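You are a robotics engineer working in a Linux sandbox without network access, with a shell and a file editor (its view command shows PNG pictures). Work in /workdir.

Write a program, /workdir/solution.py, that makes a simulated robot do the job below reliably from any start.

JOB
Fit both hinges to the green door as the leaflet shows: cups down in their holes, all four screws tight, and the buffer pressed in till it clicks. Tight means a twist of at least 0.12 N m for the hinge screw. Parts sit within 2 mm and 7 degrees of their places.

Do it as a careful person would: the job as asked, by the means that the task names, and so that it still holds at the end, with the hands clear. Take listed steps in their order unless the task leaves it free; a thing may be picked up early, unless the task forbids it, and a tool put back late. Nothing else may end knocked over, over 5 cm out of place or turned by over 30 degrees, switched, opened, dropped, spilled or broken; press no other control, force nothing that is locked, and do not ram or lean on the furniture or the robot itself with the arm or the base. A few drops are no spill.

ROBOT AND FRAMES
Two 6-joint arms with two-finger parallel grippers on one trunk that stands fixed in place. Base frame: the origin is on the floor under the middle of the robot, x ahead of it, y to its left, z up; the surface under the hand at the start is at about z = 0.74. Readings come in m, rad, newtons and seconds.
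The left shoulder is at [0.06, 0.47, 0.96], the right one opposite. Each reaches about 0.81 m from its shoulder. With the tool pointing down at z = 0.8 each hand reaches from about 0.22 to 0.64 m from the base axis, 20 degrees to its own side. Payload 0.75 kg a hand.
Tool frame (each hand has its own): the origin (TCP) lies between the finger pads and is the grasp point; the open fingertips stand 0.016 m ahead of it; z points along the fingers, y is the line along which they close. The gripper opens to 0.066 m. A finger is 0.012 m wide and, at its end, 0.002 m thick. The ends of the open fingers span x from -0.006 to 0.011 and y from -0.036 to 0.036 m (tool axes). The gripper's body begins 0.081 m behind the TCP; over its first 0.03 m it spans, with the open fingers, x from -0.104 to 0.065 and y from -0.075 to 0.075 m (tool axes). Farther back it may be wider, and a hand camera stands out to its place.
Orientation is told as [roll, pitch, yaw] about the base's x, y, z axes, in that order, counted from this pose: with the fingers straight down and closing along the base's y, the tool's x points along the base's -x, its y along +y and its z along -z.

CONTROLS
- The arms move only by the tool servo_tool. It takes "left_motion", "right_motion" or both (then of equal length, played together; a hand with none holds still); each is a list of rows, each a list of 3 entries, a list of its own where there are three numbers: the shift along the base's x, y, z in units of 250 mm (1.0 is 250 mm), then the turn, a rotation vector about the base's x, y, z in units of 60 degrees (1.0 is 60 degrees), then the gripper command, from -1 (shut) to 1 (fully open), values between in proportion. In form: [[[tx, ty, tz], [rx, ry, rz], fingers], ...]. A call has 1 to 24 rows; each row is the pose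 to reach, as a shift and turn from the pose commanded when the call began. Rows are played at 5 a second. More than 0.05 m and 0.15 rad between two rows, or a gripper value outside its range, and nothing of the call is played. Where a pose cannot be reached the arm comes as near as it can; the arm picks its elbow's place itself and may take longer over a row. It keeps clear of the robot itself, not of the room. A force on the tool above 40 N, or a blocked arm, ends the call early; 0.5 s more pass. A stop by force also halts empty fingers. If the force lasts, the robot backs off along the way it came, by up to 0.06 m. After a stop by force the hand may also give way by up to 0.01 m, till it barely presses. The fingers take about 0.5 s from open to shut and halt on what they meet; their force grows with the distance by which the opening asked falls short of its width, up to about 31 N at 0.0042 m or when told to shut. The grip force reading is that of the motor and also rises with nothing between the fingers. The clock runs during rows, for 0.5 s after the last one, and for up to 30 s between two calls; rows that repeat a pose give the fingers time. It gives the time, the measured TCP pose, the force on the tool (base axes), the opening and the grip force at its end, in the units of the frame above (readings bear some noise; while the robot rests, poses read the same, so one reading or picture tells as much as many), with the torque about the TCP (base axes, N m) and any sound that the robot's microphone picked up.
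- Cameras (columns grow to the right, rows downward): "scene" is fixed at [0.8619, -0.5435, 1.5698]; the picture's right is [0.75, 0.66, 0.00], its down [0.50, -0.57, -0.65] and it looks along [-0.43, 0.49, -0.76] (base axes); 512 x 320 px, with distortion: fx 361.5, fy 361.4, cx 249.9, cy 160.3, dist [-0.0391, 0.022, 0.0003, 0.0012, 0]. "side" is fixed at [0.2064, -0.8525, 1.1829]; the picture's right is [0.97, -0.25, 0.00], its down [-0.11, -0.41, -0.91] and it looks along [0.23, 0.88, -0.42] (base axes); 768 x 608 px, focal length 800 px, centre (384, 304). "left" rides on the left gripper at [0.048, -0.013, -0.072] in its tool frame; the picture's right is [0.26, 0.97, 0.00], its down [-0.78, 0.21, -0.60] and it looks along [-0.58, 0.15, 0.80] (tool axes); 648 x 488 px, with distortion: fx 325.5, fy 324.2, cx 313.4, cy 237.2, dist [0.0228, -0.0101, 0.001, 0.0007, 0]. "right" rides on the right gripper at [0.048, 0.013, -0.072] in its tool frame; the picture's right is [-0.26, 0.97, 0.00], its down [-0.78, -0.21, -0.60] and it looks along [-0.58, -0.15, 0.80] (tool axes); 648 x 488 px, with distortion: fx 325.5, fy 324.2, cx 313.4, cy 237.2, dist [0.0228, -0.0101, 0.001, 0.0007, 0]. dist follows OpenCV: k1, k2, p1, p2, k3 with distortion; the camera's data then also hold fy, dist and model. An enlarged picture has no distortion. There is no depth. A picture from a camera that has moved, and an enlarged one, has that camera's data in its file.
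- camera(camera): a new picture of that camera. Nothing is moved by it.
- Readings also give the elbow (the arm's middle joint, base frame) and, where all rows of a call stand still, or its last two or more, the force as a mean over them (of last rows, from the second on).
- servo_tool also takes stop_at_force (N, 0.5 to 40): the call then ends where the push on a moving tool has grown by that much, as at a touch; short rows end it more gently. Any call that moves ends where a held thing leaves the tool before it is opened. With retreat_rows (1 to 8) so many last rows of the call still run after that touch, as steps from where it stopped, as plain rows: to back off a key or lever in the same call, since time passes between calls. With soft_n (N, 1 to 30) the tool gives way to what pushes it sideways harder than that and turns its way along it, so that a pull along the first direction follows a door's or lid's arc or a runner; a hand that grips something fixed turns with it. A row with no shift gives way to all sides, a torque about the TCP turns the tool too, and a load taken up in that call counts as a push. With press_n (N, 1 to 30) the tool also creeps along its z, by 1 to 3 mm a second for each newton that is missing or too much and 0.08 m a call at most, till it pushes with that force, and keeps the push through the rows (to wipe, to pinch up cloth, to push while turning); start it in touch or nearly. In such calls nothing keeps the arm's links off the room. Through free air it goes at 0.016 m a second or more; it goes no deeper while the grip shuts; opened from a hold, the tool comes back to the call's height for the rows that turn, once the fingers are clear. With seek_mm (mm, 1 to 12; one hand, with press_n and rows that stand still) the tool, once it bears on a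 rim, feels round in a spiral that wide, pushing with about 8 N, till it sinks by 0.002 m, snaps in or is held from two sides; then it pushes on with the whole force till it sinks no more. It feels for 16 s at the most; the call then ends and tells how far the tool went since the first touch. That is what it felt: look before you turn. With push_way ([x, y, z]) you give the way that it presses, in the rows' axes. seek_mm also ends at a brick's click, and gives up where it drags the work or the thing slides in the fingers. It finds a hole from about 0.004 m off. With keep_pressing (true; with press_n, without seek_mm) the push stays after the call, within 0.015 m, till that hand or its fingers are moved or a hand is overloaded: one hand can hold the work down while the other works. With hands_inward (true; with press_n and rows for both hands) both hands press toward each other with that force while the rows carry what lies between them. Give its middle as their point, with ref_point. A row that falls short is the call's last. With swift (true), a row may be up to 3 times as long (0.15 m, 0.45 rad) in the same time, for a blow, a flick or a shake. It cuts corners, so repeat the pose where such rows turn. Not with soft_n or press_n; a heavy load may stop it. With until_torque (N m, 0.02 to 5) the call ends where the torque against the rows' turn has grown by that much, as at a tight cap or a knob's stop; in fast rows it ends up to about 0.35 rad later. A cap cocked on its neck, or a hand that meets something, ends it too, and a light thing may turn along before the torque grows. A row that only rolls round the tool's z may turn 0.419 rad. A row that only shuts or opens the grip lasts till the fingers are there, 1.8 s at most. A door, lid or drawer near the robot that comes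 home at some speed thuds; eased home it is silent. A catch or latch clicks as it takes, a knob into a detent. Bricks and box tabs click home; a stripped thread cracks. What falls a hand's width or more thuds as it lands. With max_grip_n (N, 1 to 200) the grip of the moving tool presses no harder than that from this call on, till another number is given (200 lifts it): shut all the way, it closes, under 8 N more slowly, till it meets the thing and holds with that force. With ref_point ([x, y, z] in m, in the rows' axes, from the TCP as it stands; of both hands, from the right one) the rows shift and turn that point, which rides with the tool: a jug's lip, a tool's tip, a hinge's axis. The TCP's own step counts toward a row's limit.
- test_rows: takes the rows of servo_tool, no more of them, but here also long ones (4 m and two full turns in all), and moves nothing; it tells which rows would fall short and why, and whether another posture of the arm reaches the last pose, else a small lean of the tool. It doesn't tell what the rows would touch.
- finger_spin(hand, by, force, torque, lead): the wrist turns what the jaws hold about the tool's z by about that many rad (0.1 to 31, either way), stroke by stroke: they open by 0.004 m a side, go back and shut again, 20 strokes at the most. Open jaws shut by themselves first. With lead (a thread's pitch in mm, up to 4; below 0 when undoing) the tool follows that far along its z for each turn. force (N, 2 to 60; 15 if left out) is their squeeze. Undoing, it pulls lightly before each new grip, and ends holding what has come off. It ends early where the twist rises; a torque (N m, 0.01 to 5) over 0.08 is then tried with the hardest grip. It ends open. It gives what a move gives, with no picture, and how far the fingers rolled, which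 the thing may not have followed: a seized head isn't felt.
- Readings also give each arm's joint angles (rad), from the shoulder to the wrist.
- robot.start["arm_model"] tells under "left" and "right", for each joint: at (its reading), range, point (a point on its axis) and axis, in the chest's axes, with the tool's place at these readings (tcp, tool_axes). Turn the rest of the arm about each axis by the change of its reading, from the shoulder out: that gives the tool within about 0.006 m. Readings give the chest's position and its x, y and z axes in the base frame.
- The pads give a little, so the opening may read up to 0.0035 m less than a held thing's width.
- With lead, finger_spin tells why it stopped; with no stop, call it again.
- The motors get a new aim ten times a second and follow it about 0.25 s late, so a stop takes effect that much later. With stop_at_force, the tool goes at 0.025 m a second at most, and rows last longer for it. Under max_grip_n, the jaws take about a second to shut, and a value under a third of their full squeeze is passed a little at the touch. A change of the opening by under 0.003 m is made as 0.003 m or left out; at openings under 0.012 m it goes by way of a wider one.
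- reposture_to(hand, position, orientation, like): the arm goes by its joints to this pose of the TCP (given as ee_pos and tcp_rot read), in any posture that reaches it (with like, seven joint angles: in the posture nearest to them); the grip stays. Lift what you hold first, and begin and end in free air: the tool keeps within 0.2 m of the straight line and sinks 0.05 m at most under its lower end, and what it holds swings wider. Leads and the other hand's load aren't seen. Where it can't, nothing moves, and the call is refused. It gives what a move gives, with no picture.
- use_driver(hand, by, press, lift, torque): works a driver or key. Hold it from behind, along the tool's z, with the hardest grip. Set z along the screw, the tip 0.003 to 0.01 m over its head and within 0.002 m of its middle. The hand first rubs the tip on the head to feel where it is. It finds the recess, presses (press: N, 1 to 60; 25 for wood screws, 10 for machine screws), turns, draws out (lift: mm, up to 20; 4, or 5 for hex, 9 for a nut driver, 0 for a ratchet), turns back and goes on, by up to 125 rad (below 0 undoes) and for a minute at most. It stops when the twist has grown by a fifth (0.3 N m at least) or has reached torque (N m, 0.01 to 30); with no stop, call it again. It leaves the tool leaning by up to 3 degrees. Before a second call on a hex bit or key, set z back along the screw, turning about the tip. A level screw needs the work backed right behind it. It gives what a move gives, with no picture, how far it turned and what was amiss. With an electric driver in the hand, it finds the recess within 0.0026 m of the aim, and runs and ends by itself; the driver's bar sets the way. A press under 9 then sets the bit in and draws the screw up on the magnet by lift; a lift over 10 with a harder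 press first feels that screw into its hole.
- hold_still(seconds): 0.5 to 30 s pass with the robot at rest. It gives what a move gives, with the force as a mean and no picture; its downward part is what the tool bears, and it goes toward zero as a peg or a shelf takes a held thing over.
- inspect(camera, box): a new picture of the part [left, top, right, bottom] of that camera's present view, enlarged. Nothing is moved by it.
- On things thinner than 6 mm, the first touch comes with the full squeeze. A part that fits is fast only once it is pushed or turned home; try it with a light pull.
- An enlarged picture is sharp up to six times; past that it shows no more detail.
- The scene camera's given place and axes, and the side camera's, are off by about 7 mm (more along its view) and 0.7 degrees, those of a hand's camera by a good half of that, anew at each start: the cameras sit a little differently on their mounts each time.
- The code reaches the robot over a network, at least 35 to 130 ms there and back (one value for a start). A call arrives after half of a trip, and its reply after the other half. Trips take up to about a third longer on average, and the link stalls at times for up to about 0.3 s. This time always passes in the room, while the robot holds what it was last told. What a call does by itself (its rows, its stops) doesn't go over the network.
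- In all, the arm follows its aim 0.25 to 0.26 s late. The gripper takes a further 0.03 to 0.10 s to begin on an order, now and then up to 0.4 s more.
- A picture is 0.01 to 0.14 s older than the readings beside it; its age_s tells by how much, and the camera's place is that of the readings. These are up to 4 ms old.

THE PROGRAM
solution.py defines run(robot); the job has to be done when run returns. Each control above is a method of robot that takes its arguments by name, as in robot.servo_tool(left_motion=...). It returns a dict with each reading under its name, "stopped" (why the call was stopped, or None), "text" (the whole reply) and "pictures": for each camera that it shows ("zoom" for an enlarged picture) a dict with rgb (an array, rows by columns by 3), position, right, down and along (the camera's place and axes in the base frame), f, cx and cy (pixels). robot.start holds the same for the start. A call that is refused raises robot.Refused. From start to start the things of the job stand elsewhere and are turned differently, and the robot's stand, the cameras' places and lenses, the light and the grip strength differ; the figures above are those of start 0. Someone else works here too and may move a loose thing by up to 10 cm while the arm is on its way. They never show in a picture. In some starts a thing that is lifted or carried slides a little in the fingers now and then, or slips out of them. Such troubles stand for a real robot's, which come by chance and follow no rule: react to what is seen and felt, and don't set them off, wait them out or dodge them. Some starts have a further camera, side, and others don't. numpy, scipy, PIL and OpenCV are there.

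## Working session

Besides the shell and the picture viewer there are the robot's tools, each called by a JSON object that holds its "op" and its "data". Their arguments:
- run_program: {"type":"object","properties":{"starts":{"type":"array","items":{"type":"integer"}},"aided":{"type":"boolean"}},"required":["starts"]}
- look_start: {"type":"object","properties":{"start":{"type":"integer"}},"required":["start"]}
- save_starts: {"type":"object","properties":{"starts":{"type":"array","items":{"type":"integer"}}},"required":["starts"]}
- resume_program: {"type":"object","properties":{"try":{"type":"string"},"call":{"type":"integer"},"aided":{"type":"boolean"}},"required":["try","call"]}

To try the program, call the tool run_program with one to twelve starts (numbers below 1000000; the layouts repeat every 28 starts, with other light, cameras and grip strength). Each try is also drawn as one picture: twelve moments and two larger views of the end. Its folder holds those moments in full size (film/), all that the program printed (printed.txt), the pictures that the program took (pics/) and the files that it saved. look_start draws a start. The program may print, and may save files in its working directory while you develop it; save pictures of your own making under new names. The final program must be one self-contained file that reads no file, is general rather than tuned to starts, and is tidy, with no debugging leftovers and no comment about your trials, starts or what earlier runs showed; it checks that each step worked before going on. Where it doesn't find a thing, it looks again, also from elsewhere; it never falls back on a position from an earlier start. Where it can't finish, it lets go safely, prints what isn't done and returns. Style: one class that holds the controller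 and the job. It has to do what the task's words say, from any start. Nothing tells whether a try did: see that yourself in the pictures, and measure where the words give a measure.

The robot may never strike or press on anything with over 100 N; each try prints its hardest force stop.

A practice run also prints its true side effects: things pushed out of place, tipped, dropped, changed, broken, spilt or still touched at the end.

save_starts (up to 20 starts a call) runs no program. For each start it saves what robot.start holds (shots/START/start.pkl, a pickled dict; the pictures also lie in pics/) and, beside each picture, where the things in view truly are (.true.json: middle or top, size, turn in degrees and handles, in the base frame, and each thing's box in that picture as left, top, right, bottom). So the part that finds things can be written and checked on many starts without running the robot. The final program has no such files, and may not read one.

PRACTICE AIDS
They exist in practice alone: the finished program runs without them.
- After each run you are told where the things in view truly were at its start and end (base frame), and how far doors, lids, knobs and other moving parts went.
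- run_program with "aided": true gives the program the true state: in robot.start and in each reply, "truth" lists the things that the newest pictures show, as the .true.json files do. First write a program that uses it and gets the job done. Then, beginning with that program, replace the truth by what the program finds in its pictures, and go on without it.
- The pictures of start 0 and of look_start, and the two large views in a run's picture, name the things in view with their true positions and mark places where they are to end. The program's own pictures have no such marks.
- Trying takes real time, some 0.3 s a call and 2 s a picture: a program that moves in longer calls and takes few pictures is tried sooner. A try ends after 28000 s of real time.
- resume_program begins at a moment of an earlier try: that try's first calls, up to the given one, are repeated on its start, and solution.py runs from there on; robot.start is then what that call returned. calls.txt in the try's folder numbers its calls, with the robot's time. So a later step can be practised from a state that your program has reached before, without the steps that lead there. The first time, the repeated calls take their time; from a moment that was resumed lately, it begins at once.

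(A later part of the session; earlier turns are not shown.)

```bash
cd /workdir; wc -l src/*.py dev/*.py; cat build.sh
```

```text
   244 src/a_geometry.py
   188 src/b_shapes.py
   243 src/c_vision.py
   198 src/d_motion.py
   360 src/e_look.py
   172 src/f_handle.py
    45 src/g_job.py
    35 dev/arm.py
    97 dev/base.py
    77 dev/calib.py
    53 dev/door1.py
    84 dev/edge.py
    13 dev/exp.py
    27 dev/fitd.py
    25 dev/fith.py
    11 dev/fk.py
    17 dev/fr1.py
   107 dev/hx.py
    14 dev/kin1.py
    34 dev/kin2.py
    20 dev/meas.py
    86 dev/plan.py
     7 dev/plot.py
    62 dev/rig.py
    74 dev/see.py
  1450 dev/sol.py
    20 dev/t1.py
    15 dev/t2.py
    30 dev/t3.py
    12 dev/t4.py
  3820 total
#!/bin/bash
cd /workdir; cat src/[a-z]_*.py > dev/sol.py
```

```bash
cd /workdir; cat src/a_geometry.py src/b_shapes.py
```

```text
"""Fit two concealed hinges, their four screws and a buffer to the green door.

The hand cameras find everything by matching shapes, and the door serves as the target on
which both arms are calibrated.  Whatever one grip cannot bring to its place is laid down on
the door and taken again, by either arm.  Screws are stood in their pilot holes with the
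fingers and run in with the electric driver, which starts when it is pushed.

Poses are 4 x 4 matrices in the base frame, lengths are in metres, shapes are drawn in mm.
"""
from types import SimpleNamespace as Record

import cv2
import numpy as np
from numpy.linalg import inv, norm
from scipy.ndimage import distance_transform_edt
from scipy.optimize import least_squares
from scipy.spatial import ConvexHull
from scipy.spatial.transform import Rotation

MM, DEG = 1e-3, np.pi / 180
UP = np.array([0.0, 0.0, 1.0])
TABLE = 0.74


# ---------------------------------------------------------------------------------- geometry

def shift(*offset):
    pose = np.eye(4)
    pose[:3, 3] = np.hstack(offset)
    return pose


def turn(*vector):
    pose = np.eye(4)
    pose[:3, :3] = cv2.Rodrigues(np.hstack(vector).astype(float))[0]
    return pose


def rx(angle):
    return turn(angle, 0, 0)


def ry(angle):
    return turn(0, angle, 0)


def rz(angle):
    return turn(0, 0, angle)


def twist(x):
    """Pose from a rotation vector and a shift."""
    return shift(x[3:]) @ turn(x[:3])


def untwist(pose):
    return np.r_[Rotation.from_matrix(pose[:3, :3]).as_rotvec(), pose[:3, 3]]


def carry(pose, points):
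    return np.asarray(points, float) @ pose[:3, :3].T + pose[:3, 3]


def offset(a, b, point=(0, 0, 0)):
    """Shift of a riding point, then turn, in base axes, that lead from pose a to pose b."""
    return np.r_[carry(b, point) - carry(a, point), untwist(b @ inv(a))[:3]]


def heading(pose):
    return np.arctan2(pose[1, 0], pose[0, 0])


def circle(count):
    return np.arange(count) * 2 * np.pi / count


def box_distance(points, pose, half):
    d = abs((points - pose[:3, 3]) @ pose[:3, :3]) - half
    return norm(np.maximum(d, 0), axis=-1) + np.minimum(d.max(-1), 0)


# -------------------------------------------------------------------------------------- arms

SIDES = {"left": 1, "right": -1}
SHOULDER = np.array([0.06, 0.47, 0.96])
ELBOW, FOREARM, HAND = np.array([0.05955, 0.0, 0.3]), 0.3, 0.1997
ELBOW_SET = np.arctan2(ELBOW[0], ELBOW[2])
LOWEST = np.array([-3.054, -1.815, 0.035, -3.054, -1.8326, -3.054])
HIGHEST = np.array([3.054, 1.2217, 3.1067, 3.054, 2.199, 3.054])
JOINT_AXES = (2, 1, 1, 2, 1, 2)
MASSES = ((0.8, (0.02, 0, 0.2)), (0.32, (0, 0, 0.1)), (0.41, (0, 0, 0.05)),
          (0.12, (0, 0, 0.05)), (0.6, (-0.015, 0, -0.095)))
GIVE = np.array([3, 3.05, 2.8, 5, 5, 5]) * 1e-3          # rad per N m at each joint
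PARKED = np.array([0.1, -0.9, 2.3, 0.0, 1.3, 0.0])
DOWN = ry(np.pi)                                         # the tool with its fingers down
CAMERA = {"left": twist([-0.5439, -0.4187, 1.2643, 0.04828, -0.01277, -0.07266]),
          "right": twist([-0.4485, -0.5827, 1.7593, 0.04824, 0.01277, -0.07203])}
OPEN, PAD = 0.066, 0.0035                                # widest opening; pads' middle in x
BODY = [(shift(-0.03, 0, 0.805), np.array([0.22, 0.66, 0.035]))] + [
    (shift(0.06, y, 0.9), np.array([0.08, 0.08, 0.1])) for y in (-0.47, 0.47)]


def senses(side):
    return np.array([-side, 1, 1, -side, 1, -side])


def frames(side, joints):
    """Poses of the six links for any stack of joint angles; the last one is the tool."""
    angles = np.asarray(joints) * senses(side)
    origins = (SHOULDER * [1, side, 1], 0 * UP, ELBOW, 0.2 * UP, 0.1 * UP, HAND * UP)
    pose, poses = np.eye(4), []
    for j, (axis, origin) in enumerate(zip(JOINT_AXES, origins)):
        link = np.tile(shift(origin), angles.shape[:-1] + (1, 1))
        a, b = (axis + 1) % 3, (axis + 2) % 3
        link[..., a, a] = link[..., b, b] = np.cos(angles[..., j])
        link[..., b, a] = np.sin(angles[..., j])
        link[..., a, b] = -link[..., b, a]
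        pose = pose @ link
        poses.append(pose)
    return poses


def forward(side, joints):
    return frames(side, joints)[-1]


def jacobian(side, joints, point=(0, 0, 0), link=5):
    poses = np.array(frames(side, joints))
    axes = poses[range(6), :3, JOINT_AXES] * senses(side)[:, None]
    axes[link + 1:] = 0
    return np.hstack([np.cross(axes, carry(poses[link], point) - poses[:, :3, 3]), axes]).T


def gravity(side, joints, load):
    """Torque of the arm's own weight and its load about each joint."""
    masses = [*enumerate(MASSES, 1), (5, (load, (0, 0, 0)))]
    return sum(-9.81 * m * jacobian(side, joints, at, link)[2] for link, (m, at) in masses)


def nearest(side, tool, joints):
    """Joint angles for a tool pose close to the given ones."""
    for _ in range(6):
        jac = jacobian(side, joints)
        error = offset(forward(side, joints), tool)
        joints = joints + np.linalg.solve(jac.T @ jac + 1e-6 * np.eye(6), jac.T @ error)
    return joints


def inverse(side, tools):
    """Both wrist postures for a stack of tool poses, and how awkward each one is."""
    x, y, z = np.moveaxis(tools[..., :3, 3] - HAND * tools[..., :3, 2] - SHOULDER * [1, side, 1], -1, 0)
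    upper, waist = norm(ELBOW), np.arctan2(y, x)
    bend = np.arccos(np.clip((x * x + y * y + z * z - upper ** 2 - FOREARM ** 2) / (2 * upper * FOREARM), -1, 1))
    lift = np.arctan2(np.hypot(x, y), z) - np.arctan2(FOREARM * np.sin(bend), upper + FOREARM * np.cos(bend))
    c, s, cp, sp = np.cos(waist), np.sin(waist), np.cos(lift + bend), np.sin(lift + bend)
    forearm = np.stack([c * cp, s * cp, -sp, -s, c, 0 * c, c * sp, s * sp, cp], -1).reshape(x.shape + (3, 3))
    m = forearm @ tools[..., :3, :3]
    joints = np.array([np.stack([waist, lift - ELBOW_SET, bend + ELBOW_SET,
                                 np.arctan2(k * m[..., 1, 2], k * m[..., 0, 2]),
                                 k * np.arccos(np.clip(m[..., 2, 2], -1, 1)),
                                 np.arctan2(k * m[..., 2, 1], -k * m[..., 2, 0])], -1)
                       for k in (1, -1)]) * senses(side)
    room = np.minimum(joints - LOWEST, HIGHEST - joints)[..., [0, 1, 3, 4, 5]].min(-1)
    strain = (shortfall(bend, 1.0, 0.4) * 2 + shortfall(np.pi - bend, 0.9, 0.5)
              + shortfall(room, 0.4, 0.14) + shortfall(abs(joints[..., 4]), 0.5, 0.22))
    return joints, strain


def shortfall(value, easy, least):
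    """Cost that is zero above easy, one at least and infinite below it."""
    return np.where(value < least, np.inf, (np.maximum(easy - value, 0) / (easy - least)) ** 2)


def hand_balls(opening):
    """Spheres (x, y, z, radius) in the tool frame that cover the fingers, gripper and camera."""
    balls = [[tip + (root - tip) * f, s * (opening / 2 + 0.001 + 0.016 * f), 0.015 - 0.069 * f, 0.0002 + 0.0145 * f]
             for s in (1, -1) for tip, root in ((-0.001, -0.02), (0.008, 0.021))
             for f in (0, 0.07, 0.15, 0.25, 0.38, 0.52, 0.68, 0.85, 1)]
    balls += [[x, s * (opening / 2 + 0.017), -0.069, 0.019] for x in (-0.01, 0.01) for s in (1, -1)]
    balls += [[x, y, -0.09, 0.023] for x in (-0.007, 0.007) for y in np.linspace(-0.064, 0.064, 8)]
    balls += [[0.052, y, -0.086, 0.021] for y in (-0.013, 0.013)]
    balls += [[x, y, z, 0.024] for x, z in ((-0.098, -0.117), (-0.076, -0.128), (-0.052, -0.128))
              for y in (-0.01, 0.01)]
    return np.array(balls + [[-0.008, 0, -0.118, 0.035], [0, 0, -0.155, 0.037], [0, 0, -0.195, 0.039]])


def spread(poses, balls):
    return balls[:, :3] @ np.swapaxes(poses[..., :3, :3], -1, -2) + poses[..., None, :3, 3]


def clearance(side, joints, balls, boxes):
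    """Least distance of hand and forearm from the table and the boxes, for each posture."""
    poses = frames(side, joints)
    forearm = np.array([[0, 0, z, 0.036] for z in np.arange(0.04, 0.29, 0.04)])
    points = np.concatenate([spread(poses[5], balls), spread(poses[2], forearm)], -2)
    radii = np.r_[balls[:, 3], forearm[:, 3]]
    distance = points[..., 2] - TABLE
    for pose, half in BODY + boxes:
        close = ((points - pose[:3, 3]) ** 2).sum(-1) < (norm(half) + 0.08) ** 2
        distance[close] = np.minimum(distance[close], box_distance(points[close], pose, half))
    return (distance - radii).min(-1)


def between(a, b, step):
    return a + (b - a) * np.linspace(0, 1, int(abs(b - a).max() / step) + 2)[1:, None]


def route(start, goal, room, rng, margin=0.025):
    """Corners of a free path in joint space, found with two random trees, or None."""
    ends = np.array([start, goal])
    tight = room(ends) - 0.002

    def free(a, b):
        joints = between(a, b, 0.03)
        needed = (tight + 0.06 * abs(joints[:, None] - ends).max(2)).min(1)
        return (room(joints) > np.minimum(needed, margin)).all()

    def branch(tree, i):
        return [] if i < 0 else branch(tree, tree[i][1]) + [tree[i][0]]

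    if free(start, goal):
        return [start, goal]
    trees = [[(start, -1)], [(goal, -1)]]
    for count in range(1200):
        scatter = rng.normal(0, 0.15 + count / 1000, 6) * [0.5, 1, 1, 1, 1, 1] - [0, 0.15, 0.1, 0, 0, 0]
        new = np.clip(start + (goal - start) * rng.random() + scatter, LOWEST + 0.15, HIGHEST - 0.15)
        new[2] = np.clip(new[2], 0.6, 2.75)
        for second, tree in enumerate(trees[::1 - 2 * (count % 2)]):
            i = np.argmin(norm([node - new for node, _ in tree], axis=1))
            step = new - tree[i][0]
            new = new if second else tree[i][0] + step * min(1, 0.6 / abs(step).max())
            if not free(tree[i][0], new):
                break
            tree.append((new, i))
        else:
            path = branch(trees[0], len(trees[0]) - 1) + branch(trees[1], len(trees[1]) - 1)[-2::-1]
            corners = [0]
            while corners[-1] < len(path) - 1:
                i = corners[-1]
                corners.append(next(j for j in range(len(path) - 1, i, -1) if j == i + 1 or free(path[i], path[j])))
            return [path[i] for i in corners]
    return None


# ------------------------------------------------------------------------------------ shapes

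def lathe(*profile, at=(0, 0), sides=24):
    """Corners of a body turned about z from (radius, height) pairs."""
    return MM * np.array([[at[0] + r * np.cos(a), at[1] + r * np.sin(a), z]
                          for r, z in profile for a in circle(sides)])


def cuboid(xs, ys, zs, rounding=0.0):
    corners = np.array([[x, y, z] for x in xs for y in ys for z in zs], float)
    bulge = np.vstack([np.eye(3), (1 - np.eye(3)) * 0.707]) - 1
    points = corners[:, None] + np.sign(corners - corners.mean(0))[:, None] * rounding * bulge
    return MM * np.unique(points.reshape(-1, 3), axis=0)


def pinches(frames, leans, opening, depth, flips=(1, -1), cost=0.0, fine=True):
    """Grips across each frame's y, the fingers leaning from its -z toward its x.

    With flip 1 the camera rides on the side of the frame's z, with -1 on the other.  Only
    fine grips serve to put a thing in its final place.
    """
    return [Record(tool=frame @ ry(-lean * DEG) @ DOWN @ rz(np.pi * (flip * (lean or 1) > 0)) @ shift(-PAD, 0, -depth * MM),
                   point=np.array([PAD, 0, depth * MM]), opening=opening * MM, cost=cost, fine=fine)
            for frame in frames for lean in leans for flip in flips]


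def any_way(middle, rest, opening, depth):
    """Rough grips from all sides on a small thing that lies on its side."""
    return pinches([shift(0, 0, middle * MM) @ inv(rest) @ rz(angle) for angle in circle(16)], (0, 20, 40, 55),
                   opening, depth, cost=1.0, fine=False)


def shape(name, look, parts, marks=(), spacing=1.5 * MM, middle=None, flat=False, **more):
    """A rigid thing made of convex parts, with outlines (marks) drawn on its faces.

    Its edges are kept as points with their direction and the normals of the two faces there.
    """
    rows, planes = [], []

    def add(a, b, first, second, outward, sharp):
        count = max(1, round(norm(b - a) / spacing))
        along = (b - a) / norm(b - a)
        outward = outward - along * (outward @ along)
        rows.extend(np.r_[a + (b - a) * (i + 0.5) / count, along, first, second, outward / norm(outward), sharp]
                    for i in range(count))

    for part in parts:
        hull = ConvexHull(part)
        planes.append(np.unique(hull.equations.round(6), axis=0))
        for i, (corners, neighbours) in enumerate(zip(hull.simplices, hull.neighbors)):
            for k, j in enumerate(neighbours):
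                first, second = hull.equations[[i, j], :3]
                a, b = part[np.delete(corners, k)]
                if j > i and first @ second < 0.9999:
                    add(a, b, first, second, a - part.mean(0), look != "brass" and first @ second < 0.5)
    for outline, normal in marks:
        for a, b in zip(outline, np.roll(outline, -1, 0)):
            add(a, b, normal, normal, outline.mean(0) - a, True)
    rows, corners = np.array(rows), np.vstack(parts)
    far = ((rows[:, :3] - rows[:, :3].mean(0)) ** 2).sum(1)
    hull = [rows[0, :3]]
    for _ in range(40):
        hull.append(rows[norm(rows[:, None, :3] - hull, axis=2).min(1).argmax(), :3])
    return Record(name=name, look=look, flat=flat, spacing=spacing, parts=parts, marks=list(marks), planes=planes, corners=corners, hull=np.array(hull),
                  points=rows[:, :3], along=rows[:, 3:6], first=rows[:, 6:9], second=rows[:, 9:12],
                  outward=rows[:, 12:15], sharp=rows[:, 15] > 0, weights=0.5 + 0.5 * far / far.mean(),
                  middle=np.array(middle) * MM if middle else (corners.min(0) + corners.max(0)) / 2,
                  size=norm(np.ptp(corners, axis=0)),
                  boxes=[(shift((p.min(0) + p.max(0)) / 2), np.ptp(p, axis=0) / 2) for p in parts], **more)


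def resting(kind, attitude, x, y, level):
    """Pose of a thing turned as given, its middle over x, y and its lowest point on a level."""
    middle = carry(attitude, kind.middle)
    return shift(x - middle[0], y - middle[1], level - carry(attitude, kind.corners)[:, 2].min()) @ attitude


def attitudes(*angles):
    """Attitudes from a tilt and a roll about the thing's own z, in degrees."""
    return [ry(tilt * DEG) @ rz(roll * DEG) for tilt, roll in angles]


def both_ways(*leans):
    return [sense * lean for lean in leans for sense in (1, -1)]


BOARD = 0.018                                             # thickness of the door and the flat blocks
CUPS = [shift(0.107, y, 0) for y in (-0.1148, 0.1148)]    # in the door's frame: x to its hinge edge
EYES = [np.array([-0.0095, y, 0]) for y in (-0.024, 0.024)]   # screw holes in the hinge's frame
CUP_DEPTH = 0.0115
BUFFER_HOLE = np.array([-0.105, 0, 0])

DOOR = shape(
    "door", "green", [cuboid((-130, 130), (-198.5, 198.5), (-18, 0))],
    [(lathe((17.7, 0), sides=48) + cup[:3, 3], UP) for cup in CUPS]
    + [(lathe((2.6, 0), sides=12) + carry(cup, eye), UP) for cup in CUPS for eye in EYES]
    + [(lathe((4, 0), sides=16) + BUFFER_HOLE, UP)], spacing=2.5 * MM, flat=True)

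HINGE = shape(
    "hinge", "any",
    [cuboid((11, 25.7), (-8.5, 8.5), (16.1, 74), 2.2),
     carry(shift(0.006, 0, 0) @ ry(20 * DEG), cuboid((-3.5, 3.5), (-6.8, 6.8), (0, 24))),
     lathe((15.6, -11.5), (17.1, -10), (17.1, 0), sides=32), lathe((20.2, 0), (20.2, 1.5), sides=32),
     cuboid((-18.1, -0.8), (17, 32.8), (0, 1.5)), cuboid((-18.1, -0.8), (-32.8, -17), (0, 1.5)),
     cuboid((-18.1, -13.8), (-17, 17), (0, 1.5))],
    [(lathe((3.5, 1.5), sides=16) + eye, UP) for eye in EYES] + [(lathe((14.3, 1.5), sides=32), UP)],
    rests=attitudes((0, 0), (90, 0), (90, 47), (90, -47), (114, 180)), places={0: 0, 1: 1.5},
    leanings=attitudes(*((13, roll) for roll in range(0, 360, 60)), (60, 0), (75, 0), (70, 47), (70, -47), (109, 90), (109, -90)),
    spins=both_ways(0, 12), round=False, mass=0.08, widths=(0.011, 0.022), lift=0.035, back=0.05, wobble=0.07, reach=1.3, least=0.38,
    grips=pinches([shift(0.0184, 0, 0.058)], range(-85, 86, 10), 44, 7)
    + pinches([shift(0.0184, 0, 0.058)], both_ways(*range(35, 146, 10)), 44, 12, cost=0.3)
    + pinches([shift(0.0184, 0, 0.062) @ rz(90 * DEG)], range(-85, 86, 10), 44, 7, cost=0.4)
    + pinches([shift(0.0184, 0, 0.058) @ rz(roll * DEG) for roll in (43, -43)], range(35, 146, 10), 44, 11, fine=False))

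SCREW = shape(
    "screw", "brass", [lathe((5.5, 13), (5.5, 15.8), (4.3, 17)), lathe((2.2, 0), (2.9, 0.9), (2.9, 13))],
    spacing=0.7 * MM, rests=[ry(76.7 * DEG), ry(np.pi)], places={0: 0}, spins=range(0, 360, 15), round=True, mass=0, widths=(0.004, 0.022),
    leanings=[np.eye(4)], wobble=0.2, reach=0.6, least=0.45, lift=0.025, back=0.035,
    grips=pinches([shift(0, 0, 0.0145)], range(32, 73, 5), 24, 13, (-1,))
    + pinches([shift(0, 0, 0.0145) @ rx(skew * DEG) for skew in both_ways(14)], range(32, 73, 5), 24, 13, (-1,), 0.8)
    + any_way(9, ry(76.7 * DEG), 27, 13.5) + pinches([shift(0, 0, 0.0135)], (125, 140), 24, 13, fine=False))

BUFFER = shape(
    "buffer", "white", [lathe((8, 9.5), (8, 16.5), (5.8, 20)), lathe((3, 0), (4, 2), (4, 9.5))],
    spacing=0.9 * MM, rests=[ry(90 * DEG), ry(np.pi)], places={0: 0}, spins=range(0, 360, 15), round=True, mass=0, widths=(0.004, 0.022),
    leanings=[np.eye(4)], wobble=0.2, reach=0.6, least=0.45, lift=0.025, back=0.035,
    grips=pinches([shift(0, 0, 0.014)], range(35, 81, 5), 28, 12, (-1,))
    + any_way(11, ry(90 * DEG), 30, 12) + pinches([shift(0, 0, 0.014)], (125, 140), 28, 12, fine=False))

DRIVER = shape(
    "driver", "any",
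    [cuboid((-21, 21), (-21, 21), (112.3, 220.4), 5.5), lathe((7.5, 86), (15, 100), (15, 112.3)),
     cuboid((-31.3, 21), (-3.7, 3.7), (98, 106)), lathe((0.8, 0), (3.1, 6), (3.1, 86), sides=12)],
    [(MM * np.array([[-13.5, y, 125.4], [13.5, y, 125.4], [13.5, y, 190.5], [-13.5, y, 190.5]]),
      np.array([0, y / 21, 0])) for y in (-21, 21)],
    spacing=2 * MM, middle=(0, 0, 150), rests=[ry(90 * DEG), rx(90 * DEG), rx(-90 * DEG)], places={0: 0}, spins=both_ways(0, 12, 24), round=False, mass=0.37, widths=(0.037, 0.047),
    leanings=[], wobble=0.09, reach=2, least=0.42, lift=0.03, back=0.05,
    grips=[grip for spin, cost in ((0, 0), (90, 0.5)) for flip in (1, -1) for grip in
           pinches([shift(0, 0, 0.15) @ rz(spin * DEG)], both_ways(55, 65, 75, 85, 95, 110, 125), 66, 6, (flip,), cost, flip == 1)])

TOOL_BLOCK = shape("tool block", "tan", [cuboid((-35, 35), (-137, 53), (-6, 64)),
                                         lathe((16, 64), (16, 190), at=(0, -84), sides=8)], spacing=4 * MM)
HINGE_BLOCK = shape("hinge block", "tan", [cuboid((-100, 100), (-55, 55), (0, 18))], spacing=4 * MM, flat=True)
SCREW_BLOCK = shape("screw block", "tan", [cuboid((-70, 70), (-45, 45), (0, 18))], spacing=4 * MM, flat=True)
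LEAFLET = shape("leaflet", "white", [carry(ry(-61 * DEG), cuboid((0, 305), (-204, 204), (-4, 0))),
                                     cuboid((0, 170), (-204, 204), (0, 3))], spacing=6 * MM)
LEAFLET.boxes[0] = ry(-61 * DEG) @ shift(0.152, 0, -0.03), np.array([0.155, 0.205, 0.032])
DRAW = 0.08                                               # lift that frees the driver from its block
REGRIP = 2.5                                              # cost of laying a thing down and taking it again
SURVEY = ((0.5, 0.0, -45, 15, 0), (0.62, 0.15, -30, 20, 1.5), (0.68, 0.38, -10, 20, -1.5), (0.45, 0.5, 20, 5, 0),
          (0.42, 0.22, -45, 5, 2.3))                      # for the left arm: x, y, azimuth, tilt, wrist roll
CLOSER = ((0.08, 0.1, 50, 0), (0.05, 0, 45, 2.4), (-0.06, 0.08, 30, -2.4))     # on the door: x, y, tilt, wrist roll
SPOTS = [(x, y) for x in (-0.09, -0.04, 0.02) for y in (-0.16, -0.11, -0.06, 0, 0.05, 0.11, 0.16)
         if norm([x + 0.105, y]) > 0.04 and (x < -0.05 or y > -0.08)]     # on the door, clear of holes and label


def unseen(height):
    """Stands in for all that has not been seen yet, up to a height over the table."""
    return new(shape("unseen", "any", [cuboid((350, 1300), (-900, 900), (0, height / MM))], spacing=1), shift(0, 0, TABLE))


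def new(kind, pose):
    """A thing; seat is its place in the door's frame once it is fitted."""
    return Record(kind=kind, pose=pose, seat=None, misses=0, score=0)


def canonical(kind, pose):
    """A round thing's pose, rolled so that its x points down as far as it can."""
    return pose @ rz(np.arctan2(-pose[2, 1], -pose[2, 0])) if kind.round else pose


def rolled(pose, degrees=range(0, 360, 15)):
    return np.array([pose @ rz(angle * DEG) for angle in degrees])


def stances(thing):
    """Poses in which a thing may be gripped: one that stands turns into the closing fingers."""
    pose = canonical(thing.kind, thing.pose)
    spins = np.array(thing.kind.spins if abs(pose[2, 2]) > 0.95 else [0])
    return rolled(pose, spins), (not thing.kind.round) * abs(spins) / 30


def runs(kind, tools, lift):
    """For each tool pose at a thing: that pose, the pose drawn back, and the pose lifted."""
    return np.stack([shift(0, 0, 0.004) @ tools, shift(0, 0, 0.004) @ tools @ shift(0, 0, -kind.back),
                     shift(0, 0, lift) @ tools], -3)
```

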